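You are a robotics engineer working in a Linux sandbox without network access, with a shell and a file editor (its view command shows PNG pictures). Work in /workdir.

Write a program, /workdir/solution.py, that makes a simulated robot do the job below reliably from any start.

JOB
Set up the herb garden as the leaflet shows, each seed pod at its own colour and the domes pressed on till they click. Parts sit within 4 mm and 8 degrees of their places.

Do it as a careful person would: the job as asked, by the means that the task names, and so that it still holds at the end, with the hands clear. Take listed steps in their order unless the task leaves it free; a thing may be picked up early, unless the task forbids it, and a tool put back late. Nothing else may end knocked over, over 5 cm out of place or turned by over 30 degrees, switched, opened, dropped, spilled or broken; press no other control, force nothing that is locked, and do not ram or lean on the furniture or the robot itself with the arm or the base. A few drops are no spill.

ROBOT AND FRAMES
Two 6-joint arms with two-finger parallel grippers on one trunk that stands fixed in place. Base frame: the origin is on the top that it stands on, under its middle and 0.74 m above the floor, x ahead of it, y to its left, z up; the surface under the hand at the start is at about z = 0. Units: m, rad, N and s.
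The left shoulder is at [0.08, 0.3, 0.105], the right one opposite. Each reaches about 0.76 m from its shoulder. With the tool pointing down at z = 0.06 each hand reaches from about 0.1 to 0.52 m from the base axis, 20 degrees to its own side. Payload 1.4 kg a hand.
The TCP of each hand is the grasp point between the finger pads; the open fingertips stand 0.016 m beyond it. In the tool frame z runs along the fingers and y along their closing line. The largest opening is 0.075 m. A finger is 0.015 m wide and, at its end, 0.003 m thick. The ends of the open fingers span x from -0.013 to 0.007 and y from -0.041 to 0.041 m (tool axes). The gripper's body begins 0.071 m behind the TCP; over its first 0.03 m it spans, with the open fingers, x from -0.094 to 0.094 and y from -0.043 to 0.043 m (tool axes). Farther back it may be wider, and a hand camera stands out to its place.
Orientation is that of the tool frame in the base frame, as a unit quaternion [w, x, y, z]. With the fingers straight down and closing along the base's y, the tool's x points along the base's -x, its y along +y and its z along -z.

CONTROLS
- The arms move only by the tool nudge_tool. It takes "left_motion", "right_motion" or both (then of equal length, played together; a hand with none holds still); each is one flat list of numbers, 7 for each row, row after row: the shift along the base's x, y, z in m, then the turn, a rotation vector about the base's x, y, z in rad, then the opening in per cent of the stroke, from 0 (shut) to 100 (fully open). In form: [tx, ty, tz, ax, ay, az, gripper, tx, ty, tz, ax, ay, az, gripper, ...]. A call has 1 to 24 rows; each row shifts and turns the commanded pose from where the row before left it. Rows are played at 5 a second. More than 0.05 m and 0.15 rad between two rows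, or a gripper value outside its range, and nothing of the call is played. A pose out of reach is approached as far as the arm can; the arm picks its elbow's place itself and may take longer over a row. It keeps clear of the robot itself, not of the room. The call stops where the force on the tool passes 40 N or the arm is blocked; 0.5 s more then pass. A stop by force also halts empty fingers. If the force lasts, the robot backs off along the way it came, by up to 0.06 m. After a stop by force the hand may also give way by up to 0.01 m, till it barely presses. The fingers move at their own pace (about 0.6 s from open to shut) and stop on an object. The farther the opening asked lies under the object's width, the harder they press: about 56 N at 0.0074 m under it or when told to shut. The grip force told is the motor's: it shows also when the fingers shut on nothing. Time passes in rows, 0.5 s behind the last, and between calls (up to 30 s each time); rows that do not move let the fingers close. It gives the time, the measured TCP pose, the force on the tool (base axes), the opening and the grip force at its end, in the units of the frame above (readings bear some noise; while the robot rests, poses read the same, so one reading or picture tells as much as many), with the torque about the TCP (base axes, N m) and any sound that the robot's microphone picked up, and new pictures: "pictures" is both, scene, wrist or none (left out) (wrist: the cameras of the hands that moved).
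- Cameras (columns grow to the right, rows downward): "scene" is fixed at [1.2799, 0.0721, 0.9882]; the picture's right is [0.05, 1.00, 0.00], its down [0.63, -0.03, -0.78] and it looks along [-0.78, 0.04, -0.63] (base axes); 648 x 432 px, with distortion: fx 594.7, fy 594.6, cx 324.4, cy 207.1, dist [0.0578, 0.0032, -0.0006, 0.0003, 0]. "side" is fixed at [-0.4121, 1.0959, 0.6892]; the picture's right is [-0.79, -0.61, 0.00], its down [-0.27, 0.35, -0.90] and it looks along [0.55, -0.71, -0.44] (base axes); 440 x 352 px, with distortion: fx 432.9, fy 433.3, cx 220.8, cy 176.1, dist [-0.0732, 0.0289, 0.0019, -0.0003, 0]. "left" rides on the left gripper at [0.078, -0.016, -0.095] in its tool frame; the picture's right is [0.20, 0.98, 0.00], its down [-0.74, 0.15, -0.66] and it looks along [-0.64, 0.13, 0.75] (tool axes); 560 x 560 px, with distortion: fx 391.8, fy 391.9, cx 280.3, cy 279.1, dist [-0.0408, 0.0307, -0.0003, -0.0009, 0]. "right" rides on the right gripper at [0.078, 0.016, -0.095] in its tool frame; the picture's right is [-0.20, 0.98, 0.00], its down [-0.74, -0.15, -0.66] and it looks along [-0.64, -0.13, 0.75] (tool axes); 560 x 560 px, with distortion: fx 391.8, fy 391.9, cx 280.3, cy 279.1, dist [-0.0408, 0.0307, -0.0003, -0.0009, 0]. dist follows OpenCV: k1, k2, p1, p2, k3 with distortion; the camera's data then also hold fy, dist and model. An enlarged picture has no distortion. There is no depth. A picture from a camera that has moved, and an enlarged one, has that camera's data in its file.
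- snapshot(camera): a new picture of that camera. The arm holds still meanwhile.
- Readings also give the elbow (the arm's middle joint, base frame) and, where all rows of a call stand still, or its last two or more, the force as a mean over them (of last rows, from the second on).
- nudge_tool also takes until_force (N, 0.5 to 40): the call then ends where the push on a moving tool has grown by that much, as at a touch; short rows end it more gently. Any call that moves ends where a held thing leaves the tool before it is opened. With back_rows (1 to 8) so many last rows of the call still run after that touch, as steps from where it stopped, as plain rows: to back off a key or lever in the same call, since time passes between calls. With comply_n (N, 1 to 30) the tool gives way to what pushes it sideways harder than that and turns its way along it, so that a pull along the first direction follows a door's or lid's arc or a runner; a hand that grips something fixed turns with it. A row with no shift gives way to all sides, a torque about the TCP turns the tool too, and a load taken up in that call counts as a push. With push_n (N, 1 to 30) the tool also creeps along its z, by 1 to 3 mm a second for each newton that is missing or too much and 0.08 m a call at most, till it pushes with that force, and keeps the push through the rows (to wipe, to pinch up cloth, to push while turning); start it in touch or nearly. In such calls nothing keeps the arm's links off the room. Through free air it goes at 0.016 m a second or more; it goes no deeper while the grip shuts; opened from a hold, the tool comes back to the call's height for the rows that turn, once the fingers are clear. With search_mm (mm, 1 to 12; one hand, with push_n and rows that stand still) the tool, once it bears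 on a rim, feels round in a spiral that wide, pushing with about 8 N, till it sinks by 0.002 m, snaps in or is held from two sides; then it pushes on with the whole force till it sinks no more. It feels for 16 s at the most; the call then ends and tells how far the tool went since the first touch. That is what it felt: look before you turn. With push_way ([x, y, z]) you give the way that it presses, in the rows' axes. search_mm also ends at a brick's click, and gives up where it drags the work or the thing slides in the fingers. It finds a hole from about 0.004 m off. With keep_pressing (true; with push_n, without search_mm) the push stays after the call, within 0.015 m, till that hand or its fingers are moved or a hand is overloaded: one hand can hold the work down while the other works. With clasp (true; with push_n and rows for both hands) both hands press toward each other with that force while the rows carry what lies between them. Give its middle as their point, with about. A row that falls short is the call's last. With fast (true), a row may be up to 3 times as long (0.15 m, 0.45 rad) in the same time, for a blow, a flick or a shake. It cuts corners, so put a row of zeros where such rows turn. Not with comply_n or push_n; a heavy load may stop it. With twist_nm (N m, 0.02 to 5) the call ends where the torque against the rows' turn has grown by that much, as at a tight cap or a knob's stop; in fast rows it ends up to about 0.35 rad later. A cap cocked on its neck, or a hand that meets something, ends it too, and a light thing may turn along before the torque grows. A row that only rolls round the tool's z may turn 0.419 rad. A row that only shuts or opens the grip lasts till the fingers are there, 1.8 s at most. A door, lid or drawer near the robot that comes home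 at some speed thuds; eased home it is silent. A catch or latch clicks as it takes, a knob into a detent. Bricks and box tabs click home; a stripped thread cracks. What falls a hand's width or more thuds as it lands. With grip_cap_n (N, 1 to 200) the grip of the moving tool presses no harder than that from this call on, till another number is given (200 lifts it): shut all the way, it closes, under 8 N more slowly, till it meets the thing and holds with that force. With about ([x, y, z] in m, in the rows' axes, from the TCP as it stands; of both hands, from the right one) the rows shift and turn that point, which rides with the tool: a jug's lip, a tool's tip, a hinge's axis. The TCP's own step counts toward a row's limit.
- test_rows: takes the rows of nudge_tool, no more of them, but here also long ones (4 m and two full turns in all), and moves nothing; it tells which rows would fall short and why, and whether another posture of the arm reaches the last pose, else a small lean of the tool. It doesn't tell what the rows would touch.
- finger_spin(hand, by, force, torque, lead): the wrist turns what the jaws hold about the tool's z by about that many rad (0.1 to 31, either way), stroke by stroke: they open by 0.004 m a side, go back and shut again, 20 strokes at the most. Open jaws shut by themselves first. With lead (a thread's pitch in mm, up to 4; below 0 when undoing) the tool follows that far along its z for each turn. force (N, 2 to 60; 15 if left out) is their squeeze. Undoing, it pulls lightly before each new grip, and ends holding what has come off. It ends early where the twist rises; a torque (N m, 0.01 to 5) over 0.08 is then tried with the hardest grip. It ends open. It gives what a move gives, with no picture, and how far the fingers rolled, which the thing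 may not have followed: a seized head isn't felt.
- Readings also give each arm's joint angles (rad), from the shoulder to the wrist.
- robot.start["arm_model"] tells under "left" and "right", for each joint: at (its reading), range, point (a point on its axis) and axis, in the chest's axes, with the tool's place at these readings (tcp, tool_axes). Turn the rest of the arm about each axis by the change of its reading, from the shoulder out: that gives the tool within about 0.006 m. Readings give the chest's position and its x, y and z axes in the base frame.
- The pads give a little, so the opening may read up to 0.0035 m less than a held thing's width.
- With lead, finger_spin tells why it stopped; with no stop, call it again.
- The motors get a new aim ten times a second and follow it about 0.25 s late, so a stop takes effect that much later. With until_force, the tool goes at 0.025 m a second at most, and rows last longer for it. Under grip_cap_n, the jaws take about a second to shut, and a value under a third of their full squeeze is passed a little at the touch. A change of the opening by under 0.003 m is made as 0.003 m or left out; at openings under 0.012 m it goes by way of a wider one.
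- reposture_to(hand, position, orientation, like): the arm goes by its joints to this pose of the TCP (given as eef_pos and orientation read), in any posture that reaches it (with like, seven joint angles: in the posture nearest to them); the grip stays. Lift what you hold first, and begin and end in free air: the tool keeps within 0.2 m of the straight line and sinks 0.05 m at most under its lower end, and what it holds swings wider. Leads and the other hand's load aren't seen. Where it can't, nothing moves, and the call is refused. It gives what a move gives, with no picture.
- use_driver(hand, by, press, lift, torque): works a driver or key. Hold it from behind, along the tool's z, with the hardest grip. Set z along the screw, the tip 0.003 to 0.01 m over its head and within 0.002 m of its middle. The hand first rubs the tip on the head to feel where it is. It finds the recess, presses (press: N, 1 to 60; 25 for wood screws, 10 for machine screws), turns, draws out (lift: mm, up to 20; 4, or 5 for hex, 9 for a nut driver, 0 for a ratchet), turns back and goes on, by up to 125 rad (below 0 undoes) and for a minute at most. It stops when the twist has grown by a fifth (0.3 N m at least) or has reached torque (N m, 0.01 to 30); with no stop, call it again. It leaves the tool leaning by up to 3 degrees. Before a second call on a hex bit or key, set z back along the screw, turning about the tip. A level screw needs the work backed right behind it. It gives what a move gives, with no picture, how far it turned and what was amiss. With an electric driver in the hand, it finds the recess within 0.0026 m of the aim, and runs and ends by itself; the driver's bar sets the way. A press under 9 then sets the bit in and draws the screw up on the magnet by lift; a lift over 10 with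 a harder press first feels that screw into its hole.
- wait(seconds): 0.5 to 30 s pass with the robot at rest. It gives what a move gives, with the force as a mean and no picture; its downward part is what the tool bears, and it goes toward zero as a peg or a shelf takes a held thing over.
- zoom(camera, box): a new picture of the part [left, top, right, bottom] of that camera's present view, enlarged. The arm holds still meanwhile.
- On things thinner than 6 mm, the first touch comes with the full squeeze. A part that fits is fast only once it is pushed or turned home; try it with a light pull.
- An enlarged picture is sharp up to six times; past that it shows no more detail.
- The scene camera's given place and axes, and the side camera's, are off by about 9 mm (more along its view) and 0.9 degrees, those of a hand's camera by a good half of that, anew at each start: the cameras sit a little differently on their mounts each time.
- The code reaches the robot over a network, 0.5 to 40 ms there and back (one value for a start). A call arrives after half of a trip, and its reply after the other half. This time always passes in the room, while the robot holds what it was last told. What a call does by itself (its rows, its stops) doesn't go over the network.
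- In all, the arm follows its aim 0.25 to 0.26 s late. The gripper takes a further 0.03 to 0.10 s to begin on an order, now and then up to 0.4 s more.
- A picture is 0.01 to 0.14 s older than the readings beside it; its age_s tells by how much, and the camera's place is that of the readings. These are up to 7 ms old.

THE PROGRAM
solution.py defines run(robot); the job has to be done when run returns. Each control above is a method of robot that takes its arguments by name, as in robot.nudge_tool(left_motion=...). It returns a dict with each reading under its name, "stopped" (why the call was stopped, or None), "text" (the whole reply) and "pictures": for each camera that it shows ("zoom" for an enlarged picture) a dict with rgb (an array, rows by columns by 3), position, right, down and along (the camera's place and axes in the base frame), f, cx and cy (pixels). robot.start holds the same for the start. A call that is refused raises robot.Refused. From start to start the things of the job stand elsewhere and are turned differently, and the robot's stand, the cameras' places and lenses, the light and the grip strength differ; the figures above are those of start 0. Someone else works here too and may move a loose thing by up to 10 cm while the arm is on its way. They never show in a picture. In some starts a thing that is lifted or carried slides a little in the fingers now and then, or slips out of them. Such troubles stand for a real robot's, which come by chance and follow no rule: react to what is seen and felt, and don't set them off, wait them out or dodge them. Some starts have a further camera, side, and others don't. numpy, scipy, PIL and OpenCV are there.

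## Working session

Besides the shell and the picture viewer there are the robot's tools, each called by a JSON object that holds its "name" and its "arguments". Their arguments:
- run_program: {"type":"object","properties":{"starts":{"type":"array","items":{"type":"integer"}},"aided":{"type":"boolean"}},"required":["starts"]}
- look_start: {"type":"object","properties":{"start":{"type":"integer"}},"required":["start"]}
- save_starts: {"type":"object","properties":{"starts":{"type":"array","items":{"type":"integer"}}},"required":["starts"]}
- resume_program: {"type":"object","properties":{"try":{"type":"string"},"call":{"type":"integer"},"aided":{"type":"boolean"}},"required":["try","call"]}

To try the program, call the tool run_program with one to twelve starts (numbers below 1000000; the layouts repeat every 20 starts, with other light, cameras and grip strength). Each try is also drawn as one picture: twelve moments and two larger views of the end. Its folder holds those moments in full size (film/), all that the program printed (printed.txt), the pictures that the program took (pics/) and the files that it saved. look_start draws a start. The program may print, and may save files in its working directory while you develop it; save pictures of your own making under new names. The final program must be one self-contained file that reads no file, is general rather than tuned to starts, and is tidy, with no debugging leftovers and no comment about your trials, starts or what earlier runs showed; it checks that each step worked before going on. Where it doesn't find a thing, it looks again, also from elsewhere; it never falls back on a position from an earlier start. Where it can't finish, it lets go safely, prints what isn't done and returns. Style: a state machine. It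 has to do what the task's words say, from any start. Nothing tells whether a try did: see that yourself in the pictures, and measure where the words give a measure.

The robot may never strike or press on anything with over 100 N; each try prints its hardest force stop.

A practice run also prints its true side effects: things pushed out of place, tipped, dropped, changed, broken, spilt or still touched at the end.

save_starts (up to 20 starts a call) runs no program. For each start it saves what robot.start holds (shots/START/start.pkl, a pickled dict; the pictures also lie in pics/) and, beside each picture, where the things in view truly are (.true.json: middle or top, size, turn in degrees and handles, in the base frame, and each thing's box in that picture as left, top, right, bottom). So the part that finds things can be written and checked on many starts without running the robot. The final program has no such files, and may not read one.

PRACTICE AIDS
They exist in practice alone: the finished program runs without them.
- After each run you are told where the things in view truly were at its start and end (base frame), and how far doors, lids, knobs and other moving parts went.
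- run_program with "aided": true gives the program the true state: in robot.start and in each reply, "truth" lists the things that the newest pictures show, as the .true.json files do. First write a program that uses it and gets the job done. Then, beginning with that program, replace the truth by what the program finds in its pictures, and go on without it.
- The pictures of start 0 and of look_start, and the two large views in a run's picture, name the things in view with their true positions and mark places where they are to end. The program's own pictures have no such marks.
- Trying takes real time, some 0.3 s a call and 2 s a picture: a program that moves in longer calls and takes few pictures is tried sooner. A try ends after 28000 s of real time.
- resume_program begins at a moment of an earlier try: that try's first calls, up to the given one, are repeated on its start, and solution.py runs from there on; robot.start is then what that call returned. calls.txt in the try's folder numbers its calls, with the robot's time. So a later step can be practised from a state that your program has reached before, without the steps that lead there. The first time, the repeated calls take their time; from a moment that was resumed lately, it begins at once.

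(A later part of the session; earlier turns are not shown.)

```bash
cd /workdir; ls; ls src dev; wc -l src/*.py; cat mk.sh; cat src/a_geometry.py src/b_shapes.py
```

```text
dev
mk.sh
pics
runs
shots
solution.py
src
start0
t1.py
dev:
Ws.pkl
col.py
cover.py
creep.py
ctl1.py
ctl2.py
e1.py
e2.py
e3.py
e4.py
e5.py
err.py
fing.pkl
fing.py
fit0.py
fit1.py
fit2.py
fit3.py
hook.py
k0.py
k1.py
kin.py
lib.py
log.py
mod0.py
mot0.py
mot1.py
ortho.py
par.json
r1.py
sheet.py
show.py
sub.py
t.py
t2.py
views.pkl
vis0.py
x1.py
x2.py
x3.py

src:
a_geometry.py
b_shapes.py
c_filter.py
d_vision.py
e_arm.py
f_plan.py
g_world.py
h_job.py
   165 src/a_geometry.py
   338 src/b_shapes.py
   163 src/c_filter.py
   386 src/d_vision.py
   277 src/e_arm.py
   158 src/f_plan.py
   221 src/g_world.py
   413 src/h_job.py
  2121 total
#!/bin/bash
# usage: mk.sh 'dict(...)' [extra.py]
cd /workdir
{ cat src/*.py dev/hook.py; sed "s|^_cfg = CFG|_cfg = $1|" dev/log.py; [ -n "$2" ] && cat $2; } > solution.py
python -c "import ast;ast.parse(open('solution.py').read())"
"""Sets up the herb garden as its leaflet shows.

The parts are found and followed by fitting their outlines to the pictures. A Kalman filter keeps
their poses together with the errors of the arms and cameras. A state machine (Job) takes the parts
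in the leaflet's order, checks every step in the pictures, and repeats or looks again where needed.
"""
import contextlib
import copy
import functools
import itertools
import math
from dataclasses import dataclass
from enum import Enum, auto

import cv2
import numpy as np
from scipy.optimize import linear_sum_assignment
from scipy.spatial import ConvexHull
from scipy.spatial.transform import Rotation

MM = 0.001
DEG = np.pi / 180
X, Y, Z = np.eye(3)


# ----------------------------------------------------------------------------------------------
# Poses: 4x4 matrices. Twists: a shift and a rotation vector.

def unit(v):
    v = np.asarray(v, float)
    return v / np.maximum(np.linalg.norm(v, axis=-1, keepdims=True), 1e-12)


def skew(v):
    return np.array([[0, -v[2], v[1]], [v[2], 0, -v[0]], [-v[1], v[0], 0]])


def rot(axis, angle):
    k = skew(axis)
    return np.eye(3) + np.sin(angle) * k + (1 - np.cos(angle)) * k @ k


def rotvec(rotation):
    return Rotation.from_matrix(rotation).as_rotvec()


def pose(position=(0, 0, 0), rotation=np.eye(3)):
    result = np.eye(4)
    result[:3, :3], result[:3, 3] = rotation, position
    return result


def inverse(t):
    return pose(-t[:3, :3].T @ t[:3, 3], t[:3, :3].T)


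def apply(t, points):
    return np.asarray(points) @ t[:3, :3].T + t[:3, 3]


def raised(t, height):
    return pose(height * Z) @ t


def heading(t):
    return np.arctan2(t[1, 0] - t[0, 1], t[0, 0] + t[1, 1])


def lean(t):
    return np.arccos(np.clip(t[2, 2], -1, 1))


def screw(turn):
    angle, k = max(np.linalg.norm(turn), 1e-4), skew(turn)
    return np.eye(3) + (1 - np.cos(angle)) / angle ** 2 * k + (angle - np.sin(angle)) / angle ** 3 * k @ k


def exp(twist):
    return pose(screw(twist[3:]) @ twist[:3], Rotation.from_rotvec(twist[3:]).as_matrix())


def log(t):
    turn = rotvec(t[:3, :3])
    return np.r_[np.linalg.solve(screw(turn), t[:3, 3]), turn]


def adjoint(t):
    result = np.zeros((6, 6))
    result[:3, :3] = result[3:, 3:] = t[:3, :3]
    result[:3, 3:] = skew(t[:3, 3]) @ t[:3, :3]
    return result


def spread(shift_mm, turn_deg):
    """Standard deviations of a twist."""
    return np.r_[np.broadcast_to(shift_mm, 3) * MM, np.broadcast_to(turn_deg, 3) * DEG]


# ----------------------------------------------------------------------------------------------
# Kinematics of an arm, in the frame of its own foot. side is +1 for the left arm, -1 for the right.

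SIDES = {"left": 1, "right": -1}
SHOULDER = np.array([0.02, 0, 0.105])
UPPER_ARM, FOREARM, WRIST = 0.264, np.array([0.245, 0, 0.06]), 0.074
TOOL = np.array([0.044, 0, 0.1663])
DOWN = np.diag([-1.0, 1, -1])
JOINTS_LOW = np.array([-2.583, -1.536, 0.49, -1.536, 0.035, -2.059])
JOINTS_HIGH = np.array([3.019, 2.059, 2.52, 1.536, 3.107, 2.059])


def foot(side):
    return pose((0.06, 0.3 * side, 0))


def forward(side, q):
    """The tool's pose, a point on each joint's axis, and the axes."""
    swing = rot(Z, -side * q[0])
    shoulder = swing @ SHOULDER
    elbow = shoulder + swing @ rot(Y, q[1]) @ Z * UPPER_ARM
    wrist = elbow + swing @ rot(Y, q[1] + q[2] - np.pi / 2) @ FOREARM
    pitch = swing @ rot(Y, q[1] + q[2] + q[3] - np.pi)
    knuckle = wrist - pitch @ Z * WRIST
    tool = pitch @ rot(X, side * (q[4] - np.pi / 2)) @ rot(Z, side * q[5]) @ DOWN
    points = np.array([np.zeros(3), shoulder, elbow, wrist, knuckle, knuckle])
    axes = np.array([-side * Z, swing @ Y, swing @ Y, swing @ Y, side * pitch @ X, -side * tool @ Z])
    return pose(knuckle + tool @ TOOL, tool), points, axes


def joint_twists(side, q):
    _, points, axes = forward(side, q)
    return np.hstack([np.cross(points, axes), axes]).T


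def tool_slopes(side, q):
    """How the tool's position changes with each joint."""
    return (adjoint(pose(-forward(side, q)[0][:3, 3])) @ joint_twists(side, q))[:3]


def backward(side, tool):
    """The joint angles for a pose of the tool, or None if it is too far."""
    knuckle = tool[:3, 3] - tool[:3, :3] @ TOOL
    swing = np.arctan2(knuckle[1], knuckle[0])
    m = rot(Z, -swing) @ tool[:3, :3] @ DOWN
    pitch = np.arctan2(m[0, 2], m[2, 2])
    out = np.hypot(*knuckle[:2]) - SHOULDER[0] + WRIST * np.sin(pitch)
    up = knuckle[2] - SHOULDER[2] + WRIST * np.cos(pitch)
    a, b, d = UPPER_ARM, np.linalg.norm(FOREARM), np.hypot(out, up)
    if not 0.05 < d < a + b:
        return None
    shoulder = np.arctan2(out, up) - np.arccos((a * a + d * d - b * b) / (2 * a * d))
    elbow = np.pi - np.arccos((a * a + b * b - d * d) / (2 * a * b)) + np.arctan2(FOREARM[2], FOREARM[0])
    return np.array([-side * swing, shoulder, elbow, pitch + np.pi - shoulder - elbow,
                     np.pi / 2 - side * np.arcsin(m[1, 2]), side * np.arctan2(m[1, 0], m[1, 1])])


def margin(q):
    """How far the joints stay from their limits."""
    return -1.0 if q is None else min((q - JOINTS_LOW).min(), (JOINTS_HIGH - q).min())


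def pointing(azimuth, tilt):
    """The tool's rotation with the fingers tilted from straight down toward an azimuth."""
    return rot(Z, azimuth) @ rot(Y, -tilt) @ DOWN


# ----------------------------------------------------------------------------------------------
# Shapes, in millimetres: x runs from front to back, y along the garden, z up from the underside.

POD_COLOURS = ("green", "purple", "yellow", "pink")
POT_HOLES = [(-16, y) for y in (96, 32, -32, -96)]
GAUGE_HOLE, CRADLE, SOCKET = (31, -85), (28.5, 64.2), (71.6, 0)
LABEL_X = -46.6
TRAY_DEPTH = 12 * MM


class Shape:
    """The edges that pictures show of a thing, spots of known colour, and convex solids."""

    def __init__(self, clear=False):
        self.clear = clear
        self.edges = np.zeros((0, 15))    # centre, tangent, both faces' normals, rounding, two weights
        self.flanks = np.zeros((0, 8))    # axis x, y, radius, z, normal r, z, side, weight
        self.spots = np.zeros((0, 6))     # point, normal
        self.colours = []
        self.solids = []                  # each a list of planes

    def edge(self, points, tangents, a, b, rounding, weight, crease):
        """weight counts where the edge is an outline, crease times as much where both faces show."""
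        count = len(points)
        tangents, a, b = (np.broadcast_to(v, (count, 3)) for v in (tangents, a, b))
        centres = points - rounding * (a + b) / (1 + a[0] @ b[0])
        extras = np.tile([rounding * MM, weight, weight * crease], (count, 1))
        self.edges = np.vstack([self.edges, np.hstack([centres * MM, tangents, a, b, extras])])

    def line(self, p, q, count, a=Z, b=None, rounding=0.0, weight=1.0, crease=1.0):
        p, q = np.array(p, float), np.array(q, float)
        points = p + (q - p) * (np.arange(count)[:, None] + 0.5) / count
        self.edge(points, unit(q - p), unit(a), unit(a if b is None else b), rounding, weight, crease)

    def frame(self, corners, counts, normal=Z, weight=1.0):
        for p, q, count in zip(corners, corners[1:] + corners[:1], counts * 2):
            self.line(p, q, count, normal, weight=weight)

    def rectangle(self, at, half, z, counts, weight=1.0):
        signs = ((1, 1), (-1, 1), (-1, -1), (1, -1))
        self.frame([(at[0] + i * half[0], at[1] + j * half[1], z) for i, j in signs], counts, Z, weight)

    def ring(self, radius, z, count, at=(0, 0), a=(0, 1), b=None, weight=1.0, crease=1.0):
        """a and b are the faces' normals as (outward, upward)."""
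        angles = np.arange(count) * 2 * np.pi / count
        out = np.column_stack([np.cos(angles), np.sin(angles), np.zeros(count)])
        a, b = (out * n[0] + Z * n[1] for n in (unit(a), unit(a if b is None else b)))
        self.edge(out * radius + [*at, z], np.cross(Z, out), a, b, 0.0, weight, crease)

    def spot(self, colour, points, normal=Z):
        points = np.array(points, float)
        self.spots = np.vstack([self.spots, np.hstack([points * MM, np.broadcast_to(normal, points.shape)])])
        self.colours += [colour] * len(points)

    def band(self, colour, radius, z, at=(0, 0), on_top=False):
        out = np.array([rot(Z, k * np.pi / 3) @ X for k in range(6)])
        self.spot(colour, out * radius + [*at, z], Z if on_top else out)

    def solid(self, points):
        planes = ConvexHull(np.array(points, float) * MM).equations
        self.solids.append(np.unique(planes.round(7), axis=0))

    def block(self, low, high):
        self.solid(list(itertools.product(*zip(low, high))))

    def cone(self, r0, z0, r1, z1, at=(0, 0)):
        self.solid([rot(Z, k * np.pi / 6) @ X * r + [*at, z] for k in range(12) for r, z in ((r0, z0), (r1, z1))])

    def box(self, low, high, counts, rounding=0.0, corner=None, crease=0.5, foot=True):
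        """The edges of a box; corner is the rounding of the upright ones."""
        ends, corner = np.array([low, high], float), rounding if corner is None else corner
        for i, u, v in itertools.product(range(3), (0, 1), (0, 1)):
            j, k = (i + 1) % 3, (i + 2) % 3
            p, inset = np.zeros(3), rounding if i == 2 else corner
            p[i], p[j], p[k] = ends[0, i] + inset, ends[u, j], ends[v, k]
            q = p.copy()
            q[i] = ends[1, i] - inset
            if counts[i] and (i == 2 or foot or p[2] > low[2]):
                self.line(p, q, counts[i], np.eye(3)[j] * (2 * u - 1), np.eye(3)[k] * (2 * v - 1),
                          corner if i == 2 else rounding, crease=crease)

    def lathe(self, profile, count, at=(0, 0)):
        """A round thing from rows of radius, height and the weight of the ring there."""
        profile = np.array(profile, float)
        steps = np.diff(profile[:, :2], axis=0)
        normals = unit(steps[:, ::-1] * [1, -1])
        for (r, z, weight), a, b in zip(profile[1:-1], normals, normals[1:]):
            if weight:
                self.ring(r, z, count, at, a, b, weight)
        for start, step, normal in zip(profile, steps, normals):
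            samples = round(np.linalg.norm(step) / 5) if normal[0] > 0.2 else 0
            for k, side in itertools.product(range(samples), (1, -1)):
                place = np.r_[at, start[:2] + step * (k + 0.5) / samples] * MM
                self.flanks = np.vstack([self.flanks, [*place, *normal, side, 1.0]])

    def outline(self, eye):
        """Points, tangents and weights of the edges as seen from an eye, or from each of many."""
        eye = eye[..., None, :]
        centre, tangent, a, b = (self.edges[:, k:k + 3] for k in (0, 3, 6, 9))
        sight, between = unit(eye - centre), unit(a + b)
        sees_a, sees_b = (sight * a).sum(-1) > 0.03, (sight * b).sum(-1) > 0.03
        grazing = unit(np.cross(tangent, sight))
        grazing *= np.sign((grazing * between).sum(-1, keepdims=True))
        points = centre + self.edges[:, 12:13] * np.where((sees_a & sees_b)[..., None], between, grazing)
        weights = np.where(sees_a & sees_b, self.edges[:, 14], (sees_a | sees_b) * self.edges[:, 13])
        x, y, r, z, out, up, side, weight = self.flanks.T
        dx, dy = eye[..., 0] - x, eye[..., 1] - y
        cosine = (r - up * (eye[..., 2] - z) / out) / np.maximum(np.hypot(dx, dy), 1e-9)
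        angle = np.arctan2(dy, dx) + side * np.arccos(np.clip(cosine, -1, 1))
        c, s, zero = np.cos(angle), np.sin(angle), 0 * angle
        return (np.concatenate([points, np.stack([x + r * c, y + r * s, z + zero], -1)], -2),
                np.concatenate([tangent + 0 * points, np.stack([-up * c, -up * s, out + zero], -1)], -2),
                np.concatenate([weights, weight * (np.abs(cosine) < 1)], -1))

    def facing(self, eye):
        return (unit(eye[..., None, :] - self.spots[:, :3]) * self.spots[:, 3:]).sum(-1) > 0.3

    def thinned(self, count):
        """The same shape with about so many of its edge points."""
        every = max(1, round((len(self.edges) + len(self.flanks)) / count))
        result = copy.copy(self)
        result.edges, result.flanks = self.edges[::every], self.flanks[::1 if every < 3 else 3]
        return result

    def points(self):
        return self.outline(X + Y)[0]

    def extent(self):
        """The middle of the shape and the radius that holds it."""
        points = self.points()
        middle = (points.min(0) + points.max(0)) / 2
        return middle, np.linalg.norm(points - middle, axis=1).max()


def tank_shape():
    s = Shape()
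    w, length, rim = 57.5, 133.2, 76
    s.box((-w, -length, 0), (w, length, rim), (14, 30, 8), corner=7, crease=0)
    for g in (1, -1):
        s.block((g * w, -length + 3, 0), (g * (w - 3), length - 3, rim))
        s.block((-w + 3, g * length, 0), (w - 3, g * (length - 3), rim))
        s.line((g * (w - 2.9), 8 - length, rim), (g * (w - 2.9), length - 8, rim), 20, Z, -g * X, crease=0)
        s.line((8 - w, g * (length - 2.9), rim), (w - 8, g * (length - 2.9), rim), 10, Z, -g * Y, crease=0)
        s.spot("white", [(g * w, y, z) for y in (-110, 110) for z in (20, 58)], g * X)
        s.spot("white", [(x, g * length, z) for x in (-35, 35) for z in (20, 58)], g * Y)
        s.spot("white", [(g * (w - 3), y, 60) for y in (-110, 110)], -g * X)
        s.spot("not white", [(g * (w + 22), y, 0) for y in (-110, -60, 60, 110)], unit(g * X + 0.4 * Z))
        s.spot("not white", [(x, g * (length + 22), 0) for x in (-35, 35)], unit(g * Y + 0.4 * Z))
    low, high = (SOCKET[0] - 14.1, -20.2, 0), (SOCKET[0] + 14.1, 20.2, 105)
    s.box(low, high, (6, 8, 14), 1, 3, crease=0.2)
    s.block(low, high)
    s.rectangle(SOCKET, (8.7, 13.7), 105, (5, 7))
    s.spot("white", [(high[0], 0, z) for z in (30, 60, 90)], X)
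    s.spot("white", [(low[0], y, 92) for y in (-10, 10)], -X)
    s.frame([(-w, 54.8, 27.5), (-w, -54.8, 27.5), (-w, -54.8, 50.9), (-w, 54.8, 50.9)], (14, 4), -X)
    s.spot("black", [(-w, y, 44) for y in (-48, -17, 17, 48)], -X)
    s.rectangle(CRADLE, (19, 25), 15, (6, 8), 0.4)
    return s


def deck_shape():
    s = Shape()
    s.box((-53, -128.5, 0), (53, 128.5, 5), (12, 26, 0), corner=2)
    s.block((-53, -128.5, 0), (53, 128.5, 5))
    for x, y in POT_HOLES:
        s.ring(17.7, 5, 20, (x, y))
        s.rectangle((LABEL_X, y), (4.8, 18.2), 5, (2, 6))
        s.spot("label", [(LABEL_X, y + d, 5) for d in (-10, 0, 10)])
        s.spot("slate", [(44, y, 5), (10, y + 16, 5)])
    s.ring(8.1, 5, 12, GAUGE_HOLE)
    s.box((18.1, -21.6, 5), (27.9, 21.6, 28), (1, 6, 4), 2, crease=0.3, foot=False)
    s.block((18.1, -21.6, 5), (27.9, 21.6, 28))
    return s


def lamp_shape():
    s = Shape()
    for low, high, counts, rounding, crease in (((-13.1, -18.2, 0), (13.1, 18.2, 34), (6, 8, 6), 1, 0.3),
                                                ((-67, -14.4, 0), (-13, 14.4, 16), (10, 0, 0), 2, 0.2),
                                                ((-112, -118, 0), (-66, 118, 16), (8, 32, 2), 3, 0)):
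        s.box(low, high, counts, rounding, 3, crease)
        s.block(low, high)
    s.spot("white", [(x, y, 16) for x in (-106, -72) for y in (-108, -65, -20, 20, 65, 108)])
    s.spot("white", [(-55, 0, 16), (-40, 0, 16), (-25, 0, 16), (0, 10, 34), (0, -10, 34)])
    s.spot("not white", [(x, y, 0) for x in (-140, -38) for y in (-100, -50, 50, 100)])
    return s


def pump_shape():
    s = Shape()
    s.box((-15, -20, 0), (15, 20, 27.5), (7, 9, 6), 1)
    s.block((-15, -20, 0), (15, 20, 27.5))
    s.lathe([(0, 27.5, 0), (5.9, 27.5, 1), (5.9, 54, 1), (0, 54, 0)], 12)
    s.cone(5.9, 27.5, 5.9, 54)
    s.band("blue", 5.9, 44)
    s.band("blue", 2.5, 54, on_top=True)
    s.spot("black", [(x, y, 27.5) for x in (-10, 10) for y in (-15, 15)])
    for g in (1, -1):
        s.spot("black", [(g * 15, y, 6) for y in (-14, 14)], g * X)
        s.spot("black", [(x, g * 20, 12) for x in (-9, 9)], g * Y)
    return s


def gauge_shape():
    s = Shape()
    s.lathe([(0, 0, 0), (7.8, 0, 1), (7.8, 50.2, 0), (12.4, 50.2, 1), (12.4, 65.9, 0), (10.2, 69, 1), (0, 69, 0)], 20)
    s.cone(7.8, 0, 7.8, 50.2)
    s.cone(12.4, 50.2, 12.4, 67)
    s.band("blue", 12.4, 58)
    s.band("blue", 7, 69, on_top=True)
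    return s


def pot_shape():
    s = Shape()
    s.lathe([(0, 0, 0), (11.7, 0, 1), (17.2, 42.5, 0), (23.8, 42.5, 1), (23.8, 44, 0.5), (21, 44, 0.4),
             (21, 57.1, 0.6), (20.1, 58, 0), (15, 58, 0.5), (12.9, 56, 0.7), (12.9, 50, 0)], 28)
    s.cone(11.7, 0, 17.2, 42.5)
    s.cone(23.8, 42.2, 23.8, 44)
    s.cone(21, 44, 21, 56)
    s.band("black", 18, 58, on_top=True)
    s.band("black", 21, 51)
    return s


def pod_shape(colour):
    s = Shape()
    s.lathe([(0, 0, 0), (8.5, 0, 1), (12.6, 45.5, 1), (12.6, 64, 1), (0, 64, 0)], 22)
    s.ring(4.5, 64, 10)
    s.cone(8.5, 0, 12.6, 45.5)
    s.cone(12.6, 45.5, 12.6, 64)
    s.band(colour, 12.6, 57)
    s.band(colour, 8.5, 64, on_top=True)
    return s


def dome_shape():
    s = Shape(clear=True)
    s.lathe([(0, 0, 0), (24, 0, 1), (24, 26.9, 0), (20.8, 37, 0), (12.3, 41, 0), (0, 42, 0)], 32)
    s.ring(20.9, 1.6, 32, a=(0, 1), b=(-1, 0))
    s.cone(24, 0, 24, 27)
    s.cone(24, 27, 17, 41)
    return s


def post_shape():
    s = Shape()
    s.box((-7, -12, 0), (7, 12, 145), (4, 6, 16), 1)
    s.block((-7, -12, 0), (7, 12, 145))
    return s


def gripper_shape(width):
    """The fingers as their own camera sees them, and the solids of the hand, in tool axes."""
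    s = Shape()
    for g in (1, -1):
        def at(x, y, z):
            return np.array([x, g * (width / MM / 2 + y), z])
        tip, tip_out, knee = at(5.95, 0, 16.9), at(5.95, 3.25, 16.9), at(-7.4, 0, 14.3)
        far, near, bend, root = at(-72, 3.3, -60), at(7.2, 2.3, -40), at(6.85, 7.5, -11.4), at(7, 22.9, -48.9)
        s.line(knee, far, 24, -g * Y, (-0.8, 0, 0.6))
        s.line(tip, near, 16, -g * Y, (1, 0, 0.1), crease=0.3)
        s.line(tip_out, bend, 10, (1, 0, 0.1))
        s.line(bend, root, 20, (1, 0, 0.1))
        s.line(tip, tip_out, 3, (1, 0, 0.1), weight=2)
        s.line(tip + (knee - tip) * 0.4, knee, 5, -g * Y, (-0.6, 0, 0.8))
        s.solid([tip, tip_out, knee, knee + g * 3 * Y, bend, at(7, 0, -11), at(-30, 1, -11), at(-30, 7.5, -11)])
        s.solid([bend, at(7, 0, -11), at(-30, 1, -11), at(-30, 7.5, -11), far, root, at(7, 2, -60), at(-72, 30, -60)])
    s.block((-90, -width / MM / 2 - 40, -90), (14, width / MM / 2 + 40, -50))
    s.block((-85, -40, -260), (-5, 40, -90))
    return s


@dataclass
class Grip:
    point: tuple                                  # of the part: between the pads, level with the fingertips
    width: float
    azimuths: tuple = tuple(range(0, 360, 15))    # in the part's frame, toward which the fingers may tilt


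@dataclass
class Kind:
    """What there is to know about a kind of part, in millimetres, degrees and newtons."""
    shape: Shape
    convincing: float         # the share of its outline that a good fit bears out, at the least
    grips: tuple = ()
    squeeze: float = 0.0
    depth: float = 0.0        # how far it sinks into its seat
    hover: float = 0.0        # how high over its seat it arrives
    push: float = 0.0
    top: tuple = ()           # where a fingertip may press it home
    tumbles: tuple = ()       # rotation vectors of the attitudes in which it may lie after a fall
    headings: float = 0.0     # the turn after which it looks the same again; 0 for a round thing
    reversible: bool = False
    clicks: bool = False
    count: int = 1
    large: bool = False
    flat: bool = False        # whether it waits on a flat top rather than in a hole

    def turnable(self, turn):
        """Whether it fits its seat just as well when turned by this much."""
        return not self.headings or turn == 0 or (self.reversible and abs(np.sin(turn)) < 0.01)

    def doubt(self, attached):
        """How far it may have slid or been shifted and still be followed."""
        if self.large:
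            return spread((5, 5, 2), (3, 3, 3) if attached else (0.3, 0.3, 3))
        return spread(4, (5, 5, 5 if self.headings else 0.1))

    def rests(self):
        """Its poses when it has tumbled, with its middle over the origin of a level top."""
        turned = [exp(np.r_[0, 0, 0, tumble] * DEG) @ pose(-self.shape.extent()[0]) for tumble in self.tumbles]
        return [raised(turn, -apply(turn, self.shape.points())[:, 2].min()) for turn in turned]


KINDS = {
    **{colour + " pod": Kind(pod_shape(colour), 0.55, (Grip((0, 0, 56), 25.2),), squeeze=7, depth=48, hover=65, push=4,
                             top=(0, 0, 64), tumbles=((0, 85, 0),)) for colour in POD_COLOURS},
    "gauge": Kind(gauge_shape(), 0.5, (Grip((0, 0, 55), 24.8),), squeeze=10, depth=50.2, hover=68, push=6,
                  top=(0, 0, 69), tumbles=((0, 85, 0),)),
    "pump": Kind(pump_shape(), 0.5, (Grip((0, 0, 36), 11.8),), squeeze=20, depth=8.5, hover=85, push=8,
                 top=(0, 0, 54), tumbles=((0, 90, 0), (90, 0, 0)), headings=np.pi, flat=True),
    "pot": Kind(pot_shape(), 0.42, (Grip((0, 0, 48.5), 42),), squeeze=7, depth=42.5, hover=60, push=4,
                top=(-18, 0, 58), tumbles=((0, 74, 0), (0, 180, 0)), count=4),
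    "tank": Kind(tank_shape(), 0.5, headings=2 * np.pi, large=True, flat=True),
    "deck": Kind(deck_shape(), 0.5, (Grip((23, 0, 9.5), 9.8, (90, 270)),), squeeze=40, depth=9, hover=48, push=8,
                 top=(5, 0, 5), headings=2 * np.pi, large=True, flat=True),
    "lamp": Kind(lamp_shape(), 0.5, (Grip((-45, 0, 3.5), 28.8, (0, 180)),), squeeze=40, depth=15, hover=35, push=10,
                 top=(0, 0, 34), headings=2 * np.pi, large=True, flat=True),
    "dome": Kind(dome_shape(), 0.62, (Grip((0, 0, 9), 48),), squeeze=10, depth=12, hover=40, push=5,
                 top=(0, 0, 42), tumbles=((0, 180, 0), (0, 90, 0)), clicks=True, count=4, flat=True),
    "post": Kind(post_shape(), 0.5, tuple(Grip((0, 0, height), width, azimuths) for height in (58, 77)
                                          for width, azimuths in ((24, (0, 180)), (14, (90, 270)))),
                 squeeze=25, depth=45, hover=58, push=10, top=(0, 0, 145), tumbles=((0, 90, 0), (90, 0, 0)),
                 headings=np.pi, reversible=True),
}
```

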